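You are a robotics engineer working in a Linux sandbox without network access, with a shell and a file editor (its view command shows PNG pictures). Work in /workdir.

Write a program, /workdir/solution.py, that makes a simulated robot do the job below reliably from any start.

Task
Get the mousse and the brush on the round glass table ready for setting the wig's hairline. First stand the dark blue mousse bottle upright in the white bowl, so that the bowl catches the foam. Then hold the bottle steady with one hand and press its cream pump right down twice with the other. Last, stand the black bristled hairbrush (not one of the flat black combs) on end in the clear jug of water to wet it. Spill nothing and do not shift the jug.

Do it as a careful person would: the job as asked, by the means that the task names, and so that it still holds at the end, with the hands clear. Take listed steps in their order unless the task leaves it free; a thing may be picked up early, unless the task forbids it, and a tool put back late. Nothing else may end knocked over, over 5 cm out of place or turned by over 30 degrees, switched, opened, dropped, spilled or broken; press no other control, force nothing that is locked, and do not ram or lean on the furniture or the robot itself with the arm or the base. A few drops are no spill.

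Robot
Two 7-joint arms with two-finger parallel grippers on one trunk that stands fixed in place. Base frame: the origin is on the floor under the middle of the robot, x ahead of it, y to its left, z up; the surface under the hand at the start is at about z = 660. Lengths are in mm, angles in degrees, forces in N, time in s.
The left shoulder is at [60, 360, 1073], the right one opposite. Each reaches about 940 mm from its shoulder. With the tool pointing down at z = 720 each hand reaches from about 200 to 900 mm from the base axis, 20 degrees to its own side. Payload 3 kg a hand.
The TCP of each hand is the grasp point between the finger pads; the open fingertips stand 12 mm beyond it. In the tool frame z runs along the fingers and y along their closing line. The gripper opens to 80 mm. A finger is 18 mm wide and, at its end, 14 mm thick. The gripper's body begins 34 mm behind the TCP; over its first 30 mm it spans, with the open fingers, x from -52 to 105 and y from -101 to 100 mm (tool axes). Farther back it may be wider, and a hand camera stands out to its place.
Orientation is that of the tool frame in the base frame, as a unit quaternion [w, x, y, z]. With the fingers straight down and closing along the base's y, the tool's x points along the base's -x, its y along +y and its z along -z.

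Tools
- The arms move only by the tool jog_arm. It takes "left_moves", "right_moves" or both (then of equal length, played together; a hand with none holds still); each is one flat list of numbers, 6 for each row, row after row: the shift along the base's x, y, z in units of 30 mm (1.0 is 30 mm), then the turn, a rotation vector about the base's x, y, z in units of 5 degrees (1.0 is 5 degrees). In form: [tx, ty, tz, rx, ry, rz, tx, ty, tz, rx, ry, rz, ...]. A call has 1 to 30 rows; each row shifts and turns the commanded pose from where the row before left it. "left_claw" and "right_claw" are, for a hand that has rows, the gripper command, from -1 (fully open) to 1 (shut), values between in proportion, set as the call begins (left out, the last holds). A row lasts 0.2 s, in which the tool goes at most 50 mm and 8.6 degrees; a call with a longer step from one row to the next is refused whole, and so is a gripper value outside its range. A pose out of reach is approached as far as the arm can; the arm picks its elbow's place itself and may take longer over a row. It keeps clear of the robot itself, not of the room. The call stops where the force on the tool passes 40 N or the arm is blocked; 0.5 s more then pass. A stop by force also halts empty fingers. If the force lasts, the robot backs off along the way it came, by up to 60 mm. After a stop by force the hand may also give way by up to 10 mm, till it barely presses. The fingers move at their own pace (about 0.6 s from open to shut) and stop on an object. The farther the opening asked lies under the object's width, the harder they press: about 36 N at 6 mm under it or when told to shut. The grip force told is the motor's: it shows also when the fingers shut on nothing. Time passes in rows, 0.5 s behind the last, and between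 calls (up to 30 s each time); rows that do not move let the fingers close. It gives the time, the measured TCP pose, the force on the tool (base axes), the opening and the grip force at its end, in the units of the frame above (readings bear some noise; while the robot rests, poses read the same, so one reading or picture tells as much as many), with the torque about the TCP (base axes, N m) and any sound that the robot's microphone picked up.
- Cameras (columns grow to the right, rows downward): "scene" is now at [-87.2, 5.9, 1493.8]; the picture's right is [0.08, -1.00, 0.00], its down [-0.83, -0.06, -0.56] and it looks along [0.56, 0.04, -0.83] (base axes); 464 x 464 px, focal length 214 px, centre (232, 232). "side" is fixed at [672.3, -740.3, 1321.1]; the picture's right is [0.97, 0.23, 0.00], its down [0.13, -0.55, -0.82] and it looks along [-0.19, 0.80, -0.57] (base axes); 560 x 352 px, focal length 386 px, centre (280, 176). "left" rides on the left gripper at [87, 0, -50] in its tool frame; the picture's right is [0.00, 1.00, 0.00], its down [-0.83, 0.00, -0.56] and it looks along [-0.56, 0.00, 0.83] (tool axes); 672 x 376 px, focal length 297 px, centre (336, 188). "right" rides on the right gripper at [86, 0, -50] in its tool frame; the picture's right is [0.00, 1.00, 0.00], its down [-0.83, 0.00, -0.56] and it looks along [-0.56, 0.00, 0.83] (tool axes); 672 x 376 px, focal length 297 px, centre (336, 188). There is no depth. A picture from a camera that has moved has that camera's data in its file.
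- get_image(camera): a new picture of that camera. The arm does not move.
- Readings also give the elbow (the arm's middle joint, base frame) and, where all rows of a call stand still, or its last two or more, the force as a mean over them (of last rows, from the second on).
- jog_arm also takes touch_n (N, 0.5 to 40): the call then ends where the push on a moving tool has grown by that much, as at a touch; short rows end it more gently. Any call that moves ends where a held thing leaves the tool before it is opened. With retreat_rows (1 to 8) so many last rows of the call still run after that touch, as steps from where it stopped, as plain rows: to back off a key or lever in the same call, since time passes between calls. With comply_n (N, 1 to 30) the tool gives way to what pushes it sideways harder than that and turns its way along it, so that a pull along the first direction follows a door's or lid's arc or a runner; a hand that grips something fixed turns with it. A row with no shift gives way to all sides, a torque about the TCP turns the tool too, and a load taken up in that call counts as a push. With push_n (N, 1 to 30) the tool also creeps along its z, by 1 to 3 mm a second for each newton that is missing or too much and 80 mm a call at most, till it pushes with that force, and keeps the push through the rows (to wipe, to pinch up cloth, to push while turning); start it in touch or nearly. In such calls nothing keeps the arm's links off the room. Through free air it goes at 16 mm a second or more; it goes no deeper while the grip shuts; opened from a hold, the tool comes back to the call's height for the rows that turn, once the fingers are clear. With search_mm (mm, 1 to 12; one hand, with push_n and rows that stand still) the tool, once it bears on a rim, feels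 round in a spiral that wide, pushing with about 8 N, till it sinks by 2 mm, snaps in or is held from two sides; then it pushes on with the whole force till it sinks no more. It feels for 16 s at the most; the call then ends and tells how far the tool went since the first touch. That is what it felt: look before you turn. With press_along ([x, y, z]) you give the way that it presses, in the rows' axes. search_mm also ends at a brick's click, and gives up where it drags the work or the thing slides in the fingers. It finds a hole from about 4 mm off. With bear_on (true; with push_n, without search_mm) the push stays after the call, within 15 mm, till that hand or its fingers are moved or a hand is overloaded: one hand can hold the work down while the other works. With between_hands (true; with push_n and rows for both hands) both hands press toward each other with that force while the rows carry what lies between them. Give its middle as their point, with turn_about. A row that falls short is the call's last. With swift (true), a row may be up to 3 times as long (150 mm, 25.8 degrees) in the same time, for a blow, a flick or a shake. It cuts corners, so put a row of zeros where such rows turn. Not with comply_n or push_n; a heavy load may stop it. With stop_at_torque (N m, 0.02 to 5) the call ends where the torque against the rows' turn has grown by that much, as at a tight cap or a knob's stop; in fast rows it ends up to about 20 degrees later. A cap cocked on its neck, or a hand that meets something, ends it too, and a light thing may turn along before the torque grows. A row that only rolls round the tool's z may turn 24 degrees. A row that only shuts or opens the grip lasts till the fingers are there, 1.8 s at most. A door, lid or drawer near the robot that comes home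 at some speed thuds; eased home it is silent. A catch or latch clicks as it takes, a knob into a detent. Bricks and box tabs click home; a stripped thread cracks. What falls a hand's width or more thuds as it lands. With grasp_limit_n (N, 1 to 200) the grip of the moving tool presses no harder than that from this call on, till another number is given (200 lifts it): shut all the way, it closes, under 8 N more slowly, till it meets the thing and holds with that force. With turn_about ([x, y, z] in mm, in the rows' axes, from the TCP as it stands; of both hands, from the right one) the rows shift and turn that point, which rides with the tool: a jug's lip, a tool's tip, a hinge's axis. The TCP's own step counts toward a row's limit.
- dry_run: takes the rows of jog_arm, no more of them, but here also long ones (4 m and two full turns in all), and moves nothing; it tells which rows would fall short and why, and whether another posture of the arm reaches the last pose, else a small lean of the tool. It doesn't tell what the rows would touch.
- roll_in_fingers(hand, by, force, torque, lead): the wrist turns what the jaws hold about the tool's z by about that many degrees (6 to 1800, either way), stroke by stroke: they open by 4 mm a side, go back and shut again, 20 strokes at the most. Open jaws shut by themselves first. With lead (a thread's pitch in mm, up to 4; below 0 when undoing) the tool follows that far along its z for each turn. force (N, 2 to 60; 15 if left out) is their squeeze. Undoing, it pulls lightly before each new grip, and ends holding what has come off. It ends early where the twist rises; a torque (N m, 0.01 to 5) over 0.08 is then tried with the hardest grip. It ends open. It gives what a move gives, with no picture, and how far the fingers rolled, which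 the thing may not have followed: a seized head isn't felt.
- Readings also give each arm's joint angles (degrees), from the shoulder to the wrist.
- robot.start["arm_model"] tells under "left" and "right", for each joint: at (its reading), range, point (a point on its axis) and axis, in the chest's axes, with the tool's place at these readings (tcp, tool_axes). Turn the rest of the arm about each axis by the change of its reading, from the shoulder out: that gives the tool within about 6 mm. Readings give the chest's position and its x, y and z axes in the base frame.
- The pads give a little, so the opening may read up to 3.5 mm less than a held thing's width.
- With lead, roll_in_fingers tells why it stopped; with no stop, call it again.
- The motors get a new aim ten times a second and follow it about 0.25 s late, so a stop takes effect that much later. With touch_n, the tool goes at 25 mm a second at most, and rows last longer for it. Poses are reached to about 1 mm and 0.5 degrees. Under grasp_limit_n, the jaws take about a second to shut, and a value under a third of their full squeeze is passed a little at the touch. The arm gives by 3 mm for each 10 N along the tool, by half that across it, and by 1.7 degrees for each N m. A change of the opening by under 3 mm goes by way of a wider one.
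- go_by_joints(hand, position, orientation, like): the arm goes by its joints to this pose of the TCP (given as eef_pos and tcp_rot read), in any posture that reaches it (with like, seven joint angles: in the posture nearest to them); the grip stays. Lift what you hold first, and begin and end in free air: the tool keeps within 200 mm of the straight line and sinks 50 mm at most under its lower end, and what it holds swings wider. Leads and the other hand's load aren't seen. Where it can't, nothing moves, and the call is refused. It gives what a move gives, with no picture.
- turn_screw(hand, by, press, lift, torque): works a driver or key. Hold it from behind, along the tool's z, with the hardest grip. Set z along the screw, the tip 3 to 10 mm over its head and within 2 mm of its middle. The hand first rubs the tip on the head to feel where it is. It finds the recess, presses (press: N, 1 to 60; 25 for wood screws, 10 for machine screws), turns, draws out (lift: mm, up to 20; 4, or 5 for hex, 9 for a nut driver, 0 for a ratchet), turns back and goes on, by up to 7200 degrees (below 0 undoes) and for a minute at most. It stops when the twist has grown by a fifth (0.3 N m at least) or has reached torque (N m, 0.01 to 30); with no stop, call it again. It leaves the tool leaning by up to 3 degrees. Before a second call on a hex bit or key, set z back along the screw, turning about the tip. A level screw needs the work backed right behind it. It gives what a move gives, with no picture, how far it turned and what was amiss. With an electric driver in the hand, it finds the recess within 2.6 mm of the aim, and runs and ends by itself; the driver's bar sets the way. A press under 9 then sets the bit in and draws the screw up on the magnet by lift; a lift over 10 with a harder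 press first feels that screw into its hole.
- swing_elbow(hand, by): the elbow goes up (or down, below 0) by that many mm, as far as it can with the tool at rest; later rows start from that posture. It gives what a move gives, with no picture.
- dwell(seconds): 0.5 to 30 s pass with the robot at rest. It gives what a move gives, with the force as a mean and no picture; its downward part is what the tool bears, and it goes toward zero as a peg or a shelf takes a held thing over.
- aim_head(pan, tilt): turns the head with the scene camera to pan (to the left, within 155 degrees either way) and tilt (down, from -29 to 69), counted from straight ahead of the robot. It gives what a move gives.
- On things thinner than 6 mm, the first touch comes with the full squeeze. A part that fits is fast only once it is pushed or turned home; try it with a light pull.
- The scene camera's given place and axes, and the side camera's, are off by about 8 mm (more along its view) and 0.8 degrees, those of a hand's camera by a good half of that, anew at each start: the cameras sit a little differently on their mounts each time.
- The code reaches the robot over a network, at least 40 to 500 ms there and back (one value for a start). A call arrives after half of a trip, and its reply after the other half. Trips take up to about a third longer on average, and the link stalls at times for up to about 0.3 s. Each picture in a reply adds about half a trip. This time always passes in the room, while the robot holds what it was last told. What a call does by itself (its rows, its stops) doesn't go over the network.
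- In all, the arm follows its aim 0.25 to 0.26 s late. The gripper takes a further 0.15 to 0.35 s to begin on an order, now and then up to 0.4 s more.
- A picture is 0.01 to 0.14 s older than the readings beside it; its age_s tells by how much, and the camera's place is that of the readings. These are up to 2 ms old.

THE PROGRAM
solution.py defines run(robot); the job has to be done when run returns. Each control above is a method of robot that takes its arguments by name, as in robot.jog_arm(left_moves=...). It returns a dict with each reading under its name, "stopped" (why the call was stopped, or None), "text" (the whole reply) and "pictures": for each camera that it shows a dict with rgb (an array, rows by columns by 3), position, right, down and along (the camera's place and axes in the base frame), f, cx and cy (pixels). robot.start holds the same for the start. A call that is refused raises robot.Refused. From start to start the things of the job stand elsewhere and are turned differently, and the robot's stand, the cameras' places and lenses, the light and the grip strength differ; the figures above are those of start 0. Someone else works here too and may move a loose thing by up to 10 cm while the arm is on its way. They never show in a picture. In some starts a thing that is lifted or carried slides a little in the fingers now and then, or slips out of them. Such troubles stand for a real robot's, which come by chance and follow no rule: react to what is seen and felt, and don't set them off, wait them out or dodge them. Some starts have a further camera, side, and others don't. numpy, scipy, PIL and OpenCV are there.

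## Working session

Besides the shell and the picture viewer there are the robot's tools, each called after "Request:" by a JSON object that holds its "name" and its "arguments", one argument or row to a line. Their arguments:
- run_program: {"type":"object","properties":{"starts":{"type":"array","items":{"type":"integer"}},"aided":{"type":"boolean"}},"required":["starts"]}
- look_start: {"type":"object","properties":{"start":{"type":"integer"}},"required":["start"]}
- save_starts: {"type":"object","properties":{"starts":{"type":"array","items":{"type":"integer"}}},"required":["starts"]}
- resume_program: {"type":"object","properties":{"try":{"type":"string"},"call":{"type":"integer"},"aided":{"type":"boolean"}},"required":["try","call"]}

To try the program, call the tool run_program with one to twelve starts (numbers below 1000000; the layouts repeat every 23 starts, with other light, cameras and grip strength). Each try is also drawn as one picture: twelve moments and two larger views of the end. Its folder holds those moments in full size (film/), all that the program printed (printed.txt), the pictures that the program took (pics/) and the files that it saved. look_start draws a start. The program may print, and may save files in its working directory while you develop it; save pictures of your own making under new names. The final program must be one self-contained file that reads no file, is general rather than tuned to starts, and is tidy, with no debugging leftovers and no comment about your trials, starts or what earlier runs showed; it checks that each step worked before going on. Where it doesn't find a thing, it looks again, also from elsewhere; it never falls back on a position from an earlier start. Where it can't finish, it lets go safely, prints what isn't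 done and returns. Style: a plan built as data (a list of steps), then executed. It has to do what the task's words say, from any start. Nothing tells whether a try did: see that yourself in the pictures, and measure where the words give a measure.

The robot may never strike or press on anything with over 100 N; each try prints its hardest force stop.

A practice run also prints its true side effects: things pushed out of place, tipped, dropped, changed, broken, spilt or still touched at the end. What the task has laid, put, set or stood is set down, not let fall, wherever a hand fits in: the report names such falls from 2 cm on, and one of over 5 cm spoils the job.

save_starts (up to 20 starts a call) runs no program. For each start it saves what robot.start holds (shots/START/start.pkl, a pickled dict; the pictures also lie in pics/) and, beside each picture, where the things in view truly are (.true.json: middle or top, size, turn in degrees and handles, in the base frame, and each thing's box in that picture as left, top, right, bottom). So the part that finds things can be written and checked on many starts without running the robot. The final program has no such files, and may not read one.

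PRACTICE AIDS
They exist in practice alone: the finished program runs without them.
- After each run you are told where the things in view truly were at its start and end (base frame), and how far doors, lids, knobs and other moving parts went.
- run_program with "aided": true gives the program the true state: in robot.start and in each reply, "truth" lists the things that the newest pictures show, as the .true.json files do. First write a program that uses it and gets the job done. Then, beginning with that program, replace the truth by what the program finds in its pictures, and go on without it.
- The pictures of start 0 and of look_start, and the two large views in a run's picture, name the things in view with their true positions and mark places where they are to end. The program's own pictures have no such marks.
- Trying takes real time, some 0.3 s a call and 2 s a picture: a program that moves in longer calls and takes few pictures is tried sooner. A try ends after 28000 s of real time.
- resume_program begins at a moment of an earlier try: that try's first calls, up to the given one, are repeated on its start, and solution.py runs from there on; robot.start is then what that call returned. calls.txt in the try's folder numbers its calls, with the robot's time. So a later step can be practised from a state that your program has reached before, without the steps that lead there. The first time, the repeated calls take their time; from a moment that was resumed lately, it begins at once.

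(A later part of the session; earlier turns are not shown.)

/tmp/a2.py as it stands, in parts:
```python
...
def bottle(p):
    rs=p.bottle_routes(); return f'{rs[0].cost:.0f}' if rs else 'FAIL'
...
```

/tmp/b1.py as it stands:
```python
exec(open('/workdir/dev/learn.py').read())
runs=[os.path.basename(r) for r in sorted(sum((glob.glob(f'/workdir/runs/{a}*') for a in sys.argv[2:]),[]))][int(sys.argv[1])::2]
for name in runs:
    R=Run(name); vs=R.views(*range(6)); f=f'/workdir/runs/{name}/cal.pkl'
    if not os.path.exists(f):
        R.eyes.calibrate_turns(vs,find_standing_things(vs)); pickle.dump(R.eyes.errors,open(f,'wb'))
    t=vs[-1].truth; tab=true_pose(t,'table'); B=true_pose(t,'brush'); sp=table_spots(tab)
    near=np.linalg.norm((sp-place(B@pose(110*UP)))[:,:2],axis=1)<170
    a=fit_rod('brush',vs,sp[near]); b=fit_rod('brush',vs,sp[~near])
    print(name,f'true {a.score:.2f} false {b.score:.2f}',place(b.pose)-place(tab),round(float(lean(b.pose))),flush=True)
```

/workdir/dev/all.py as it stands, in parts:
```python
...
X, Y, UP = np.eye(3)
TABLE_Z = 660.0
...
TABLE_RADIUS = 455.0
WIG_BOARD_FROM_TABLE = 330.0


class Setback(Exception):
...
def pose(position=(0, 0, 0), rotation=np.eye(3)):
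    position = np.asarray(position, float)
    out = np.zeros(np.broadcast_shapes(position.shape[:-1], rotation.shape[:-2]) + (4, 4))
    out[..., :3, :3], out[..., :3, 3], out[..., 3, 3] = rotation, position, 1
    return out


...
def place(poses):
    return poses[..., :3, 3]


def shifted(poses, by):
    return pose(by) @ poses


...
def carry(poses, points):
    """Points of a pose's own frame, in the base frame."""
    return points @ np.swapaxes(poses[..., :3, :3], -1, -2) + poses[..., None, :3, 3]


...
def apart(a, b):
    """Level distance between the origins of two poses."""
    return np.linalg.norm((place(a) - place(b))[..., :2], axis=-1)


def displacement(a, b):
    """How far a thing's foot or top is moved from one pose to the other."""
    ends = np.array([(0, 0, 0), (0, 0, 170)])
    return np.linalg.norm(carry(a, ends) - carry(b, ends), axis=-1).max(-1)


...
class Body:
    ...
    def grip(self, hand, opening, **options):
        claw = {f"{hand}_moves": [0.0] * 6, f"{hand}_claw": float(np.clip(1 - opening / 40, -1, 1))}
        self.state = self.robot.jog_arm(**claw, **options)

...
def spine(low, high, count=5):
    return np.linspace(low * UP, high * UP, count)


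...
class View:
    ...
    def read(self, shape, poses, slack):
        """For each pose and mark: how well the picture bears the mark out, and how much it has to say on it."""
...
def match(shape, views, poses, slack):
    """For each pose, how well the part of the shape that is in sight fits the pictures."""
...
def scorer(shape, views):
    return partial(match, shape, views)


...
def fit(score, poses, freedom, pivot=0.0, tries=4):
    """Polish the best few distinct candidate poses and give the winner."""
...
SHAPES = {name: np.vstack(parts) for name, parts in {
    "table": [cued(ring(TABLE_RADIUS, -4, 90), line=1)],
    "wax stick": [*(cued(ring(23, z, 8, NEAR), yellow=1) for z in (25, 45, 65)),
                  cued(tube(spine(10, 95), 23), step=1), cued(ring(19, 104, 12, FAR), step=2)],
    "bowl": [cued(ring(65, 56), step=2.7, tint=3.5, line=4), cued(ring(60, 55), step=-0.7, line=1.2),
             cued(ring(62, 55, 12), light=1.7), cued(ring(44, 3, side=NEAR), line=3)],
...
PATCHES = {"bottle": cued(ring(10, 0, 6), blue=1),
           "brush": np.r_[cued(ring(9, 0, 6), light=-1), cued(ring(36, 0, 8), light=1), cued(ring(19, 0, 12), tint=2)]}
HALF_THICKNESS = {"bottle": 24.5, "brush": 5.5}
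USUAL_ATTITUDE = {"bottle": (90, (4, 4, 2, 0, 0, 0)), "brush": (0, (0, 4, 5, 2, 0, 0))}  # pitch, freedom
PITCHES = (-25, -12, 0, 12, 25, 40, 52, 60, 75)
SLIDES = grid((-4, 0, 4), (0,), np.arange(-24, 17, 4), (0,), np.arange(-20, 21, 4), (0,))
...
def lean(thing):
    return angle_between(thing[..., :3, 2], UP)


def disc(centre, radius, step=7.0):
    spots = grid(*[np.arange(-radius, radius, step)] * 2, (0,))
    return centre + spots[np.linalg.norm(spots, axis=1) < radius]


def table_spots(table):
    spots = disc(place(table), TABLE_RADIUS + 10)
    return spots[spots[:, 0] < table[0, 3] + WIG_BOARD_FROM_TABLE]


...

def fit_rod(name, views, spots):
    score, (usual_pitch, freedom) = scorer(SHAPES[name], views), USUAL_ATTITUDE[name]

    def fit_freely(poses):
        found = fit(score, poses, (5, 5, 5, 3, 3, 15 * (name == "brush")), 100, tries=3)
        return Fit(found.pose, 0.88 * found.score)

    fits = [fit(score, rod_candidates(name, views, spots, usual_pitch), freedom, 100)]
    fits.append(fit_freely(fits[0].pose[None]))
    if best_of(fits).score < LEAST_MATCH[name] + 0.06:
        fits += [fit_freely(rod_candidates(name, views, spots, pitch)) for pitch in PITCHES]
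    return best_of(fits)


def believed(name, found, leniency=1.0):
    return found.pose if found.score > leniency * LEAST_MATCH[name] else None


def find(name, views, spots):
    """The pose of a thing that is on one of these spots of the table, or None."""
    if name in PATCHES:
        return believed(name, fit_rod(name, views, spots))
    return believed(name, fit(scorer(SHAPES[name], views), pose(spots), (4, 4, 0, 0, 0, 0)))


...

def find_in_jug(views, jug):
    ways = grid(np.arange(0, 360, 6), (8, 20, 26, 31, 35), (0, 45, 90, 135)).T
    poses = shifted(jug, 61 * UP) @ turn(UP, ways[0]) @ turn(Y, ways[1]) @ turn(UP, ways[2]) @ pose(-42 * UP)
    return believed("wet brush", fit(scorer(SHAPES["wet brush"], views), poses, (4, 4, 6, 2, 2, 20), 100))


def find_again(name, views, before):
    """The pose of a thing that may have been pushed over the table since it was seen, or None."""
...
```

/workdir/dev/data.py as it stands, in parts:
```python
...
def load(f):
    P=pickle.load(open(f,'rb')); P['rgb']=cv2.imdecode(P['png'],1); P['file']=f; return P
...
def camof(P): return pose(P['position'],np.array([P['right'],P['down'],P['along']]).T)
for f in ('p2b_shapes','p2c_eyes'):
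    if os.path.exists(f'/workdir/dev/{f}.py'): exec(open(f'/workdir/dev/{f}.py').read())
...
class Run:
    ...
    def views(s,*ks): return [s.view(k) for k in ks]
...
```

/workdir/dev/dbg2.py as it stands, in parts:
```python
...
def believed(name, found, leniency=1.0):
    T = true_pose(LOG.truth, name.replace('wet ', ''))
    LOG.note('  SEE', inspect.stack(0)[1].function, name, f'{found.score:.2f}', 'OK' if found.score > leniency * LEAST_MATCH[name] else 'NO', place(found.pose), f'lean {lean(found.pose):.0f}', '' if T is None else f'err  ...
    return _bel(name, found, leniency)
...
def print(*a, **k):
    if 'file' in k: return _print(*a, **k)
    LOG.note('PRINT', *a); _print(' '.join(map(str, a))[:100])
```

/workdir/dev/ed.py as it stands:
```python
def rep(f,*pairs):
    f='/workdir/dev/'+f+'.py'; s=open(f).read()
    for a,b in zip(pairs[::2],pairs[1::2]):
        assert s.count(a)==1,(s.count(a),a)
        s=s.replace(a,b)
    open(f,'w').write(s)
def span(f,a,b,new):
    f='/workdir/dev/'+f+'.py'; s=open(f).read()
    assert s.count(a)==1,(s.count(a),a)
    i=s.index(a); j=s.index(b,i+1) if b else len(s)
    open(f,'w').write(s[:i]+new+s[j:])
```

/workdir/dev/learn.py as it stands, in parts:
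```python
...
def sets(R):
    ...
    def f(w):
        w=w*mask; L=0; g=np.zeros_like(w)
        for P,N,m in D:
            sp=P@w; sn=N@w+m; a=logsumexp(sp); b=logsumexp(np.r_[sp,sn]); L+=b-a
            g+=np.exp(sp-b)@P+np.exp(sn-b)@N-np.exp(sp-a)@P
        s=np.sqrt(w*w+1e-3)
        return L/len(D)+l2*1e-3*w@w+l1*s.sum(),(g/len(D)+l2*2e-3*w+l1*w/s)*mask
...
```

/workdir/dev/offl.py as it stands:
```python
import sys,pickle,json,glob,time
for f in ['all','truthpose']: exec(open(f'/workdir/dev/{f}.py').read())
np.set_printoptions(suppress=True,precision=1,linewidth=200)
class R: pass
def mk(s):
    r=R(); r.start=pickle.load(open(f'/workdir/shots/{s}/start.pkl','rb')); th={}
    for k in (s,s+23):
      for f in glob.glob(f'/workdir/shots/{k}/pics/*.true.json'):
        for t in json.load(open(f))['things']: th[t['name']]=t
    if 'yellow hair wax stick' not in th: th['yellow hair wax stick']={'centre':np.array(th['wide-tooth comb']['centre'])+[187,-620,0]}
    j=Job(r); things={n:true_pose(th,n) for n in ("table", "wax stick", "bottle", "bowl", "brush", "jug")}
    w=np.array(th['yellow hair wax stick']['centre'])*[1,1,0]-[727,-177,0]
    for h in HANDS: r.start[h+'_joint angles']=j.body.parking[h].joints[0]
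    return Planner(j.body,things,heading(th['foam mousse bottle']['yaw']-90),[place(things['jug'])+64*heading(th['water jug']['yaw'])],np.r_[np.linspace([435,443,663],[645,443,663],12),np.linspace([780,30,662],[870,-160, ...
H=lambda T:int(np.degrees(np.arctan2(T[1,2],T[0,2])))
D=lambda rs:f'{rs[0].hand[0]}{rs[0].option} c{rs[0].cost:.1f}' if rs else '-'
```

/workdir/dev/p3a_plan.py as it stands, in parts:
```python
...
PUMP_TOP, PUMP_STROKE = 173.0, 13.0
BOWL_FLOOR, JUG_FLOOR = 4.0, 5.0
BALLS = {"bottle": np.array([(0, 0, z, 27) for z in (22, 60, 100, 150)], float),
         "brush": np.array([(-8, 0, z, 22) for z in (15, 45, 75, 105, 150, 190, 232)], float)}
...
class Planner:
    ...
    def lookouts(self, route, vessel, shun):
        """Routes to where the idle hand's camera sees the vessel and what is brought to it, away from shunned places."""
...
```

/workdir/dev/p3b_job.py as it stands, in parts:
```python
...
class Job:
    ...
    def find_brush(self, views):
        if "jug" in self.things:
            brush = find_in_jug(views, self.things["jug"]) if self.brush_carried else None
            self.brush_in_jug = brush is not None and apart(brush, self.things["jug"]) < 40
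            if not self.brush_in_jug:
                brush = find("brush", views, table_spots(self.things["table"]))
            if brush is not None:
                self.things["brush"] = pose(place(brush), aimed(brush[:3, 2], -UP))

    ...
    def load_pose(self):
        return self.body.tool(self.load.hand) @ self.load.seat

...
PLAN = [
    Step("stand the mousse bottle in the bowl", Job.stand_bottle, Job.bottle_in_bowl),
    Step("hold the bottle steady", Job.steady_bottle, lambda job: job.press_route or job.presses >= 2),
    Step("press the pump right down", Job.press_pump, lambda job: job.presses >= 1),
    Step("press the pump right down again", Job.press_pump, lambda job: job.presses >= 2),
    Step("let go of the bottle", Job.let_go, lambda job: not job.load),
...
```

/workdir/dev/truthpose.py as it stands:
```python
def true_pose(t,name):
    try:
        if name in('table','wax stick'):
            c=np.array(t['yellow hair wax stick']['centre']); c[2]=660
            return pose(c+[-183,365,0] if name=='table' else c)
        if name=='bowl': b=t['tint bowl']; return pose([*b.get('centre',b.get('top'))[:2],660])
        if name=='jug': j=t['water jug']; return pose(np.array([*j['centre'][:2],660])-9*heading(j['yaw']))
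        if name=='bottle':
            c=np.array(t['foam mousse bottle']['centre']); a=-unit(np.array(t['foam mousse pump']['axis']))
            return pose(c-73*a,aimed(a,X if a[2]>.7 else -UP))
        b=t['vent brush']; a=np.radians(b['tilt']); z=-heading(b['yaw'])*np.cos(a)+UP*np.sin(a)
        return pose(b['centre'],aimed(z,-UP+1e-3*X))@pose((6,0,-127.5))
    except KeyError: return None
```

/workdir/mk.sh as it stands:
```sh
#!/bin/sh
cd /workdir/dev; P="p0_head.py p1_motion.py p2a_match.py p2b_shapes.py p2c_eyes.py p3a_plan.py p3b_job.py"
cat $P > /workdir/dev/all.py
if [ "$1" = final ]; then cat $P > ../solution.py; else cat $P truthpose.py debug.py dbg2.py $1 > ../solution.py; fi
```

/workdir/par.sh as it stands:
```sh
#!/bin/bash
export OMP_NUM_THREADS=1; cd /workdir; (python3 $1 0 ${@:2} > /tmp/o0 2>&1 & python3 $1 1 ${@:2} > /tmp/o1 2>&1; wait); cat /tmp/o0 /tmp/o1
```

View /workdir/v/m.png

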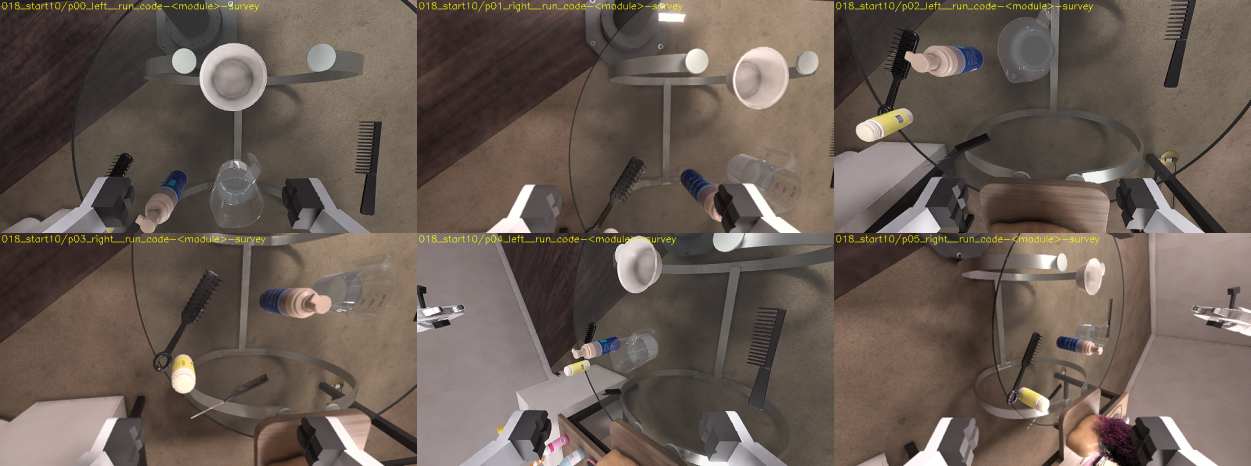

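```bash
cd /workdir/dev && cat > /tmp/e2.py <<'E'
exec(open('ed.py').read())
rep('p2b_shapes','''HALF_THICKNESS = {"bottle": 24.5, "brush": 5.5}
''','''HALF_THICKNESS = {"bottle": 24.5, "brush": 5.5}
LENGTH = {"bottle": 173.0, "brush": 250.0}
''','''def fit_rod(name, views, spots):
    score, (usual_pitch, freedom) = scorer(SHAPES[name], views), USUAL_ATTITUDE[name]

''','''def fit_rod(name, views, spots):
    (usual_pitch, freedom), table_top = USUAL_ATTITUDE[name], KDTree(spots[:, :2])

    def score(poses, slack):
        """The match, marked down for poses in which the thing floats, is sunk in, or hangs over the edge."""
        ends = carry(poses, spine(0, LENGTH[name], 2))
        afloat = ends[..., 2].min(1) - HALF_THICKNESS[name] * np.sin(np.radians(lean(poses))) - TABLE_Z
        unborne = table_top.query(ends.mean(1)[:, :2], [100])[0][:, 0]
        return (match(SHAPES[name], views, poses, slack) - np.interp(afloat, (-20, -5, 10, 25), (0.1, 0, 0, 0.07))
                - np.interp(unborne, (41, 48), (0, 0.08)))

''')
E
python3 /tmp/e2.py; cd ..; time ./par.sh /tmp/b1.py 016 017 018_start10 018_start13 018_start2
```

```text
016_start14 true 0.42 false 0.25 [-109.3  252.9    5.5] 90
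017_start15 true 0.51 false 0.32 [ 75.4 419.    5. ] 80
017_start17 true 0.54 false 0.31 [ 89.7 419.8   4.8] 80
017_start19 true 0.45 false 0.36 [ -8.3 459.    3.3] 89
018_start10 true 0.39 false 0.30 [109.4 431.   12.1] 91
018_start21 true 0.47 false 0.32 [ 53.  452.    3.9] 89
016_start17 true 0.52 false 0.31 [ 87.  413.8   7. ] 80
017_start16 true 0.51 false 0.33 [ -7.4 457.    6.2] 89
017_start18 true 0.46 false 0.32 [  4.8 449.4   6.9] 88
017_start20 true 0.46 false 0.33 [-18.8 424.8   9. ] 81
018_start13 true 0.44 false 0.33 [-441.5  -19.8   -1.6] 37
018_start22 true 0.47 false 0.34 [-391.2   18.9    4.5] 53
real	3m0.271s
user	5m37.016s
sys	0m1.828s
```

```bash
cd /workdir/dev && cat > /tmp/e3.py <<'E'
exec(open('ed.py').read())
span('p2b_shapes','def fit_rod','    def fit_freely','''def fit_rod(name, views, table):
    spots, (usual_pitch, freedom) = table_spots(table), USUAL_ATTITUDE[name]

    def score(poses, slack):
        """The match, marked down for poses in which the thing floats, is sunk in, or balances on the edge."""
        ends = carry(poses, spine(0, LENGTH[name], 2)) - place(table)
        afloat = ends[..., 2].min(1) - HALF_THICKNESS[name] * np.sin(np.radians(lean(poses)))
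        inside = TABLE_RADIUS - np.linalg.norm(ends[..., :2], axis=2).min(1)
        return (match(SHAPES[name], views, poses, slack) - np.interp(afloat, (-20, -5, 10, 25), (0.1, 0, 0, 0.07))
                - np.interp(inside, (30, 65), (0.07, 0)))

''')
span('p2b_shapes','def find(','def find_in_jug','''def find_round(name, views, spots):
    return believed(name, fit(scorer(SHAPES[name], views), pose(spots), (4, 4, 0, 0, 0, 0)))


def find(name, views, table):
    """The pose of a thing on the table, or None."""
    if name in PATCHES:
        return believed(name, fit_rod(name, views, table))
    return find_round(name, views, table_spots(table))


def find_standing_things(views):
    """The poses of the table and of the tall things that are seen on it; the bowl may half hide the bottle."""
    table = find_round("table", views, disc(np.array((560, 0, TABLE_Z)), 420, 10))
    if table is None:
        return {}
    found = {name: find(name, views, table) for name in ("wax stick", "bottle", "bowl", "jug")}
    if found["bottle"] is None and found["bowl"] is not None:
        found["bottle"] = find_again("bottle", views, shifted(found["bowl"], BOWL_FLOOR * UP))
    return {name: thing for name, thing in {"table": table, **found}.items() if thing is not None}


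''')
rep('p3b_job','find("brush", views, table_spots(self.things["table"]))','find("brush", views, self.things["table"])')
rep('p3a_plan','BOWL_FLOOR, JUG_FLOOR = 4.0, 5.0\n','')
rep('p0_head','WIG_BOARD_FROM_TABLE = 330.0\n','WIG_BOARD_FROM_TABLE = 330.0\nBOWL_FLOOR, JUG_FLOOR = 4.0, 5.0\n')
rep('dbg2',"inspect.stack(0)[1].function,","inspect.stack(0)[1].function.replace('_round',''),")
E
python3 /tmp/e3.py; cd ..; cat > /tmp/b2.py <<'E'
exec(open('/workdir/dev/learn.py').read())
runs=[os.path.basename(r) for r in sorted(sum((glob.glob(f'/workdir/runs/{a}*') for a in sys.argv[2:]),[]))][int(sys.argv[1])::2]
for name in runs:
    R=Run(name); last=None
    for k,t,ks in sets(R):
        if 'survey' not in t: continue
        vs=R.views(*ks); tr=vs[-1].truth; tab=true_pose(tr,'table')
        for n in ('brush','bottle'):
            T=true_pose(tr,n)
            if (n=='brush' and abs(lean(T)-90)>1.5 and apart(T,true_pose(tr,'jug'))>45) or (n=='bottle' and lean(T)>5):
                if last is not None and displacement(last,T)<2: continue
                last=T; a=fit_rod(n,vs,tab); print(name,k,n,f'{a.score:.2f} lean {lean(a.pose):.0f}/{lean(T):.0f} err {displacement(a.pose,T):.0f} mid {np.linalg.norm(place(a.pose@pose(127*UP))-place(T@pose(127*UP))):.0f}',flush=True)
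E
./par.sh /tmp/b2.py 012_start6 015_start10 015_start13 015_start3 015_start4 016 017_start17 018_start17
```

```text
012_start6 74 brush 0.34 lean 50/33 err 622 mid 604
016_start17 38 brush 0.40 lean 81/80 err 250 mid 10
015_start10 44 brush 0.44 lean 90/88 err 5 mid 4
017_start17 44 bottle 0.34 lean 89/90 err 5 mid 4
```

```bash
cd /workdir && cat > /tmp/b3.py <<'E'
exec(open('/workdir/dev/learn.py').read())
runs=[os.path.basename(r) for r in sorted(sum((glob.glob(f'/workdir/runs/{a}*') for a in sys.argv[2:]),[]))][int(sys.argv[1])::2]
def believed(n,f,l=1): print(f'{f.score:.2f}',end=' ')
for name in runs:
    R=Run(name); vs=R.views(*range(6)); find_again('bottle',vs,shifted(true_pose(vs[-1].truth,'bowl'),4*UP))
E
./par.sh /tmp/b3.py 015 017; cat > dev/x1.py <<'E'


_ch = Job.check_hold
_done = []
def _check(s):
    if s.load.name == 'bottle' and not _done and s.load.trail:
        lim = (95, 80, 65, 50)[int(abs(s.body.robot.start['left_eef_pos'][0]) * 10) % 4]
        d = apart(s.load_pose(), s.things['bowl'])
        if d < lim:
            _done.append(1); print(f'TEST drop at {d:.0f}')
            s.body.grip(s.load.hand, 53); s.body.grip(s.load.hand, 0)
    _ch(s)
Job.check_hold = _check
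PLAN[1:] = [PLAN[4]]
E
./mk.sh x1.py
```

```text
0.07 0.09 0.06 0.05 0.02 0.03 0.06 0.07 0.05 0.08 0.06 0.04 0.04 0.05 0.06 0.06 
```

Request:
{"name": "run_program", "arguments": {
  "starts": [1,5,7,9,11,15,16,19],
  "aided": true
}}

```text
start 1: the program ran to its end; ended at 256 s after 138 calls; force stops 0; side effects: none; picture: runs/019_start1/film.png
truly, at the start (base frame, mm): foam mousse bottle middle [673.0, 174.0, 733.0], turned -45.0 degrees; tint bowl top [311.0, 178.0, 664.0], turned 88.0 degrees; foam mousse pump middle [672.0, 173.0, 821.0], slid to -0.0 (shut 0.0, open 13.0); vent brush middle [687.0, -72.0, 671.0], turned 148.0 degrees; water jug middle [798.0, 296.0, 717.0], turned -80.0 degrees; yellow stick wax middle [777.0, -77.0, 760.0], slid to 8.0 (shut 0.0, open 8.0); yellow hair wax stick middle [777.0, -77.0, 718.0], turned 68.0 degrees; yellow wax stick twist base middle [777.0, -77.0, 666.0], turned to 540.0 degrees (shut 0.0, open 540.0); tint bowl middle [311.0, 178.0, 689.0], turned 88.0 degrees
truly, at the end (base frame, mm): foam mousse bottle middle [276.0, 159.0, 737.0], turned 152.0 degrees; tint bowl top [273.0, 160.0, 664.0], turned 72.0 degrees; foam mousse pump middle [277.0, 160.0, 825.0], slid to -0.0 (shut 0.0, open 13.0); vent brush middle [687.0, -72.0, 671.0], turned 148.0 degrees; water jug middle [798.0, 296.0, 717.0], turned -80.0 degrees; wide-tooth comb middle [590.0, 543.0, 663.0], turned -180.0 degrees
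truly, parts that move: foam mousse pump slides from 0 (shut) to 13 (open) mm: -0 at the start, -0 to 3.4 on the way, -0 at the end; yellow stick wax slides from 0 (shut) to 8 (open) mm: 8 at the start, 8 to 8 on the way, 8 at the end; yellow wax stick twist base turns from 0 (shut) to 540 (open) degrees: 540 at the start, 540 to 540 on the way, 540 at the end
TEST drop at 38
Setback: the bottle is not firmly in the fingers
Done.

start 5: the program ran to its end; ended at 331 s after 119 calls; force stops 0; side effects: mousse tipped; tint bowl tipped; tint bowl was pushed out of place; picture: runs/019_start5/film.png
truly, at the start (base frame, mm): foam mousse bottle middle [600.0, -37.0, 733.0], turned -170.0 degrees; tint bowl top [408.0, 54.0, 664.0], turned 26.0 degrees; foam mousse pump middle [600.0, -36.0, 821.0], slid to -0.0 (shut 0.0, open 13.0); vent brush middle [637.0, -122.0, 671.0], turned 148.0 degrees; water jug middle [763.0, 163.0, 717.0], turned 4.0 degrees; yellow stick wax middle [727.0, -127.0, 760.0], slid to 8.0 (shut 0.0, open 8.0); yellow hair wax stick middle [727.0, -127.0, 718.0], turned 68.0 degrees; lace wig middle [1058.0, 239.0, 1018.0], turned 83.0 degrees; hair lock middle [978.0, 225.0, 873.0]; hair lock middle [976.0, 250.0, 873.0]; hair lock middle [984.0, 274.0, 873.0]; hair lock middle [991.0, 202.0, 872.0]; yellow wax stick twist base middle [727.0, -127.0, 666.0], turned to 540.0 degrees (shut 0.0, open 540.0); hair lock middle [1011.0, 182.0, 875.0]; hair lock middle [1002.0, 294.0, 871.0]
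truly, at the end (base frame, mm): foam mousse bottle middle [496.0, 48.0, 687.0], turned -66.0 degrees; tint bowl top [391.0, -21.0, 703.0], turned 104.0 degrees; foam mousse pump middle [576.0, 84.0, 684.0], slid to -0.0 (shut 0.0, open 13.0); vent brush middle [637.0, -122.0, 671.0], turned 148.0 degrees; water jug middle [763.0, 163.0, 717.0], turned 4.0 degrees; wide-tooth comb middle [540.0, 493.0, 663.0], turned -180.0 degrees
truly, parts that move: foam mousse pump slides from 0 (shut) to 13 (open) mm: -0 at the start, -0 to -0 on the way, -0 at the end; yellow stick wax slides from 0 (shut) to 8 (open) mm: 8 at the start, 8 to 8 on the way, 8 at the end; yellow wax stick twist base turns from 0 (shut) to 540 (open) degrees: 540 at the start, 540 to 540 on the way, 540 at the end
TEST drop at 55
Setback: the bottle is not firmly in the fingers
Setback: the bowl cannot be seen
Setback: the bowl cannot be seen
Setback: the bowl cannot be seen
Not done: stand the mousse bottle in the bowl

start 7: the program ran to its end; ended at 224 s after 114 calls; force stops 0; side effects: none; picture: runs/019_start7/film.png
truly, at the start (base frame, mm): foam mousse bottle middle [531.0, 95.0, 733.0], turned 171.0 degrees; tint bowl top [326.0, 61.0, 664.0], turned -128.0 degrees; foam mousse pump middle [531.0, 97.0, 821.0], slid to -0.0 (shut 0.0, open 13.0); vent brush middle [596.0, -169.0, 671.0], turned 119.0 degrees; water jug middle [655.0, 64.0, 717.0], turned -72.0 degrees; yellow stick wax middle [777.0, -177.0, 760.0], slid to 8.0 (shut 0.0, open 8.0); yellow hair wax stick middle [777.0, -177.0, 718.0], turned 68.0 degrees
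truly, at the end (base frame, mm): foam mousse bottle middle [328.0, 65.0, 737.0], turned 180.0 degrees; tint bowl top [326.0, 61.0, 664.0], turned -128.0 degrees; foam mousse pump middle [328.0, 66.0, 825.0], slid to -0.0 (shut 0.0, open 13.0); vent brush middle [596.0, -169.0, 671.0], turned 119.0 degrees; water jug middle [655.0, 64.0, 717.0], turned -72.0 degrees; wide-tooth comb middle [590.0, 443.0, 663.0], turned -180.0 degrees
truly, parts that move: foam mousse pump slides from 0 (shut) to 13 (open) mm: -0 at the start, -0 to -0 on the way, -0 at the end; yellow stick wax slides from 0 (shut) to 8 (open) mm: 8 at the start, 8 to 8 on the way, 8 at the end; yellow wax stick twist base turns from 0 (shut) to 540 (open) degrees: 540 at the start, 540 to 540 on the way, 540 at the end
TEST drop at 89
Setback: the bottle is not firmly in the fingers
Done.

start 9: the program ran to its end; ended at 190 s after 122 calls; force stops 0; side effects: none; picture: runs/019_start9/film.png
truly, at the start (base frame, mm): foam mousse bottle middle [527.0, -37.0, 733.0], turned -105.0 degrees; tint bowl top [318.0, 76.0, 664.0], turned 48.0 degrees; foam mousse pump middle [526.0, -36.0, 821.0], slid to -0.0 (shut 0.0, open 13.0); vent brush middle [587.0, -213.0, 671.0], turned -161.0 degrees; water jug middle [820.0, 205.0, 717.0], turned -95.0 degrees; tint bowl middle [318.0, 76.0, 689.0], turned 48.0 degrees; wide-tooth comb middle [590.0, 443.0, 663.0], turned -180.0 degrees; yellow stick wax middle [777.0, -177.0, 760.0], slid to 8.0 (shut 0.0, open 8.0)
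truly, at the end (base frame, mm): foam mousse bottle middle [293.0, 110.0, 737.0], turned -20.0 degrees; tint bowl top [291.0, 111.0, 664.0], turned 28.0 degrees; foam mousse pump middle [292.0, 109.0, 825.0], slid to -0.0 (shut 0.0, open 13.0); vent brush middle [587.0, -213.0, 671.0], turned -161.0 degrees; water jug middle [820.0, 205.0, 717.0], turned -95.0 degrees; wide-tooth comb middle [590.0, 443.0, 663.0], turned -180.0 degrees
truly, parts that move: foam mousse pump slides from 0 (shut) to 13 (open) mm: -0 at the start, -0 to -0 on the way, -0 at the end; yellow stick wax slides from 0 (shut) to 8 (open) mm: 8 at the start, 8 to 8 on the way, 8 at the end; yellow wax stick twist base turns from 0 (shut) to 540 (open) degrees: 540 at the start, 540 to 540 on the way, 540 at the end
TEST drop at 72
Setback: the bottle is not firmly in the fingers
Done.

start 11: the program did not end by itself; ended at 120 s after 67 calls; force stops 0; side effects: none; picture: runs/019_start11/film.png
truly, at the start (base frame, mm): foam mousse bottle middle [699.0, 42.0, 733.0], turned 110.0 degrees; tint bowl top [372.0, -39.0, 664.0], turned -179.0 degrees; foam mousse pump middle [700.0, 42.0, 821.0], slid to -0.0 (shut 0.0, open 13.0); vent brush middle [687.0, -122.0, 671.0], turned 148.0 degrees; water jug middle [711.0, 201.0, 717.0], turned -40.0 degrees; yellow stick wax middle [777.0, -128.0, 760.0], slid to 8.0 (shut 0.0, open 8.0); yellow hair wax stick middle [777.0, -128.0, 718.0], turned 68.0 degrees
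truly, at the end (base frame, mm): foam mousse bottle middle [462.0, -18.0, 733.0], turned 134.0 degrees; tint bowl top [372.0, -39.0, 664.0], turned -179.0 degrees; foam mousse pump middle [463.0, -17.0, 821.0], slid to -0.0 (shut 0.0, open 13.0); vent brush middle [687.0, -122.0, 671.0], turned 148.0 degrees; water jug middle [711.0, 201.0, 717.0], turned -40.0 degrees; tint bowl middle [372.0, -39.0, 689.0], turned -179.0 degrees; wide-tooth comb middle [590.0, 493.0, 663.0], turned 180.0 degrees; yellow stick wax middle [777.0, -128.0, 760.0], slid to 8.0 (shut 0.0, open 8.0); yellow hair wax stick middle [777.0, -128.0, 718.0], turned 68.0 degrees
truly, parts that move: foam mousse pump slides from 0 (shut) to 13 (open) mm: -0 at the start, -0 to -0 on the way, -0 at the end; yellow stick wax slides from 0 (shut) to 8 (open) mm: 8 at the start, 8 to 8 on the way, 8 at the end; yellow wax stick twist base turns from 0 (shut) to 540 (open) degrees: 540 at the start, 540 to 540 on the way, 540 at the end
TEST drop at 90
Setback: the bottle is not firmly in the fingers

start 15: the program did not end by itself; ended at 47 s after 14 calls; force stops 0; side effects: none; picture: runs/019_start15/film.png
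truly, at the start (base frame, mm): foam mousse bottle middle [491.0, -53.0, 733.0], turned -141.0 degrees; tint bowl top [378.0, 153.0, 664.0], turned 176.0 degrees; foam mousse pump middle [490.0, -52.0, 821.0], slid to -0.0 (shut 0.0, open 13.0); vent brush middle [655.0, -54.0, 671.0], turned 95.0 degrees; water jug middle [529.0, 238.0, 717.0], turned -93.0 degrees; yellow stick wax middle [777.0, -77.0, 760.0], slid to 8.0 (shut 0.0, open 8.0); yellow hair wax stick middle [777.0, -77.0, 718.0], turned 68.0 degrees; tint bowl middle [378.0, 153.0, 689.0], turned 176.0 degrees
truly, at the end (base frame, mm): foam mousse bottle middle [491.0, -53.0, 733.0], turned -141.0 degrees; tint bowl top [378.0, 153.0, 664.0], turned 176.0 degrees; foam mousse pump middle [490.0, -52.0, 821.0], slid to -0.0 (shut 0.0, open 13.0); vent brush middle [655.0, -54.0, 671.0], turned 95.0 degrees; water jug middle [529.0, 238.0, 717.0], turned -93.0 degrees; yellow stick wax middle [777.0, -77.0, 760.0], slid to 8.0 (shut 0.0, open 8.0); yellow hair wax stick middle [777.0, -77.0, 718.0], turned 68.0 degrees; wide-tooth comb middle [590.0, 543.0, 663.0], turned -180.0 degrees; tint bowl middle [378.0, 153.0, 689.0], turned 176.0 degrees; yellow wax stick twist base middle [777.0, -77.0, 666.0], turned to 540.0 degrees (shut 0.0, open 540.0)
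truly, parts that move: foam mousse pump slides from 0 (shut) to 13 (open) mm: -0 at the start, -0 to -0 on the way, -0 at the end; yellow stick wax slides from 0 (shut) to 8 (open) mm: 8 at the start, 8 to 8 on the way, 8 at the end; yellow wax stick twist base turns from 0 (shut) to 540 (open) degrees: 540 at the start, 540 to 540 on the way, 540 at the end

start 16: the program ran to its end; ended at 209 s after 124 calls; force stops 0; side effects: tint bowl was pushed out of place; picture: runs/019_start16/film.png
truly, at the start (base frame, mm): foam mousse bottle middle [563.0, 183.0, 733.0], turned 97.0 degrees; tint bowl top [327.0, -49.0, 664.0], turned -74.0 degrees; foam mousse pump middle [564.0, 183.0, 821.0], slid to -0.0 (shut 0.0, open 13.0); vent brush middle [487.0, -58.0, 671.0], turned 97.0 degrees; water jug middle [633.0, 83.0, 717.0], turned -171.0 degrees; wide-tooth comb middle [540.0, 493.0, 663.0], turned 180.0 degrees; tint bowl middle [327.0, -49.0, 689.0], turned -74.0 degrees
truly, at the end (base frame, mm): foam mousse bottle middle [269.0, -52.0, 737.0], turned 61.0 degrees; tint bowl top [266.0, -54.0, 664.0], turned -121.0 degrees; foam mousse pump middle [270.0, -53.0, 825.0], slid to -0.0 (shut 0.0, open 13.0); vent brush middle [487.0, -58.0, 671.0], turned 97.0 degrees; water jug middle [633.0, 83.0, 717.0], turned -171.0 degrees; wide-tooth comb middle [540.0, 493.0, 663.0], turned 180.0 degrees
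truly, parts that move: foam mousse pump slides from 0 (shut) to 13 (open) mm: -0 at the start, -0 to -0 on the way, -0 at the end; yellow stick wax slides from 0 (shut) to 8 (open) mm: 8 at the start, 8 to 8 on the way, 8 at the end; yellow wax stick twist base turns from 0 (shut) to 540 (open) degrees: 540 at the start, 540 to 540 on the way, 540 at the end
TEST drop at 78
Setback: the bottle is not firmly in the fingers
Done.

start 19: the program ran to its end; ended at 206 s after 94 calls; force stops 0; side effects: mousse tipped; picture: runs/019_start19/film.png
truly, at the start (base frame, mm): foam mousse bottle middle [576.0, 17.0, 733.0], turned 14.0 degrees; tint bowl top [334.0, 152.0, 664.0], turned 36.0 degrees; foam mousse pump middle [576.0, 16.0, 821.0], slid to -0.0 (shut 0.0, open 13.0); vent brush middle [637.0, -122.0, 671.0], turned 148.0 degrees; water jug middle [608.0, 151.0, 717.0], turned 40.0 degrees; yellow stick wax middle [727.0, -127.0, 760.0], slid to 8.0 (shut 0.0, open 8.0); yellow hair wax stick middle [727.0, -127.0, 718.0], turned 68.0 degrees; tint bowl middle [334.0, 152.0, 689.0], turned 36.0 degrees; yellow wax stick twist base middle [727.0, -127.0, 666.0], turned to 540.0 degrees (shut 0.0, open 540.0); wide-tooth comb middle [540.0, 493.0, 663.0], turned -180.0 degrees
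truly, at the end (base frame, mm): foam mousse bottle middle [516.0, 57.0, 685.0], turned 62.0 degrees; tint bowl top [298.0, 160.0, 664.0], turned 56.0 degrees; foam mousse pump middle [593.0, 14.0, 684.0], slid to -0.0 (shut 0.0, open 13.0); vent brush middle [637.0, -122.0, 671.0], turned 148.0 degrees; water jug middle [608.0, 151.0, 717.0], turned 40.0 degrees; wide-tooth comb middle [540.0, 493.0, 663.0], turned -180.0 degrees
truly, parts that move: foam mousse pump slides from 0 (shut) to 13 (open) mm: -0 at the start, -0 to -0 on the way, -0 at the end; yellow stick wax slides from 0 (shut) to 8 (open) mm: 8 at the start, 8 to 8 on the way, 8 at the end; yellow wax stick twist base turns from 0 (shut) to 540 (open) degrees: 540 at the start, 540 to 540 on the way, 540 at the end
TEST drop at 73
Setback: the bottle is not firmly in the fingers
Setback: there is no clear way to bring the bottle to the bowl
Setback: there is no clear way to bring the bottle to the bowl
Setback: there is no clear way to bring the bottle to the bowl
Not done: stand the mousse bottle in the bowl
```

```bash
cd /workdir; for r in 019_start11 019_start15; do ls runs/$r | grep -v '^p[0-9]'; cat runs/$r/printed.txt; tail -n 4 runs/$r/log.txt | cut -c1-200; tail -n 3 runs/$r/calls.txt | cut -c1-300; done; dmesg 2>/dev/null | tail -5; free -m
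```

```text
calls.txt
film
film.png
log.txt
pics
printed.txt
solution.py
start.pkl
TEST drop at 90
Setback: the bottle is not firmly in the fingers
  SEE find jug 0.55 OK [705.5 207.2 660. ] lean 0 err 1
  SEE find brush 0.50 OK [580.  -52.4 665.5] lean 90 err 2
  PLAN bottle_routes right opt 5 cost 20.3 5.3s
67 go_by r 119.7 [444.8, -85.4, 989.7] F [-0.3, -0.1, -0.1] op 79.8 0.1 q [-2, -7, 21, 155, 115, 64, 29] ('like', [1, -6, 18, 155, 115, 64, 29])  
65 100.6 s get_image
66 100.8 s get_image
67 119.7 s go_by_joints
calls.txt
film
film.png
log.txt
pics
printed.txt
solution.py
start.pkl
  SEE find jug 0.45 OK [530.4 244.4 660. ] lean 0 err 3
  SEE find brush 0.51 OK [642.7  72.2 665.5] lean 90 err 2
  PLAN bottle_routes right opt 6 cost 14.9 4.4s
14 go_by r 47.0 [491.7, -123.1, 990.0] F [0.8, 0.6, -0.1] op 79.9 0.1 q [0, 4, 7, 142, 89, 75, 33] ('like', [-5, 4, 13, 142, 89, 74, 33])  
12 15.0 s get_image
13 15.1 s get_image
14 47.0 s go_by_joints
               total        used        free      shared  buff/cache   available
Mem:            3984         325        3586          13         293        3659
Swap:              0           0           0
```

```bash
cd /workdir && cat > /tmp/c1.py <<'E'
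import tracemalloc,resource,sys,time
def M(n,f):
    tracemalloc.start(); t=time.time(); r=f(); print(n,'peak MB',tracemalloc.get_traced_memory()[1]>>20,'kept',tracemalloc.get_traced_memory()[0]>>20,f'{time.time()-t:.1f}s',flush=True); tracemalloc.stop(); return r
if sys.argv[1]=='0':
    exec(open('/workdir/dev/offl.py').read())
    p=mk(15); rs=M('bottle',p.bottle_routes); print(D(rs)); print(D(M('look',lambda:p.lookouts(rs[0],'bowl',[])))); print(D(M('relay',p.relays)))
else:
    exec(open('/workdir/dev/learn.py').read())
    R=Run('017_start17'); vs=M('views',lambda:R.views(*range(44,56))); th=M('standing',lambda:find_standing_things(vs)); M('brush',lambda:find('brush',vs,th['table'])); M('wet',lambda:find_in_jug(vs,th['jug'])); print([len(v.maps) for v in vs],[m.dtype for m in vs[0].maps.values()][:1])
print('rss',resource.getrusage(0).ru_maxrss>>10)
E
./par.sh /tmp/c1.py
```

```text
bottle peak MB 20 kept 0 7.0s
r7 c15.1
look peak MB 1316 kept 0 2.9s
l42 c5.5
relay peak MB 75 kept 0 13.7s
l13 c9.2
rss 1406
views peak MB 61 kept 59 0.2s
standing peak MB 696 kept 665 41.1s
brush peak MB 29 kept 0 5.1s
wet peak MB 106 kept 86 2.5s
[9, 6, 7, 6, 6, 3, 9, 9, 8, 6, 6, 3] [dtype('float32')]
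rss 939
```

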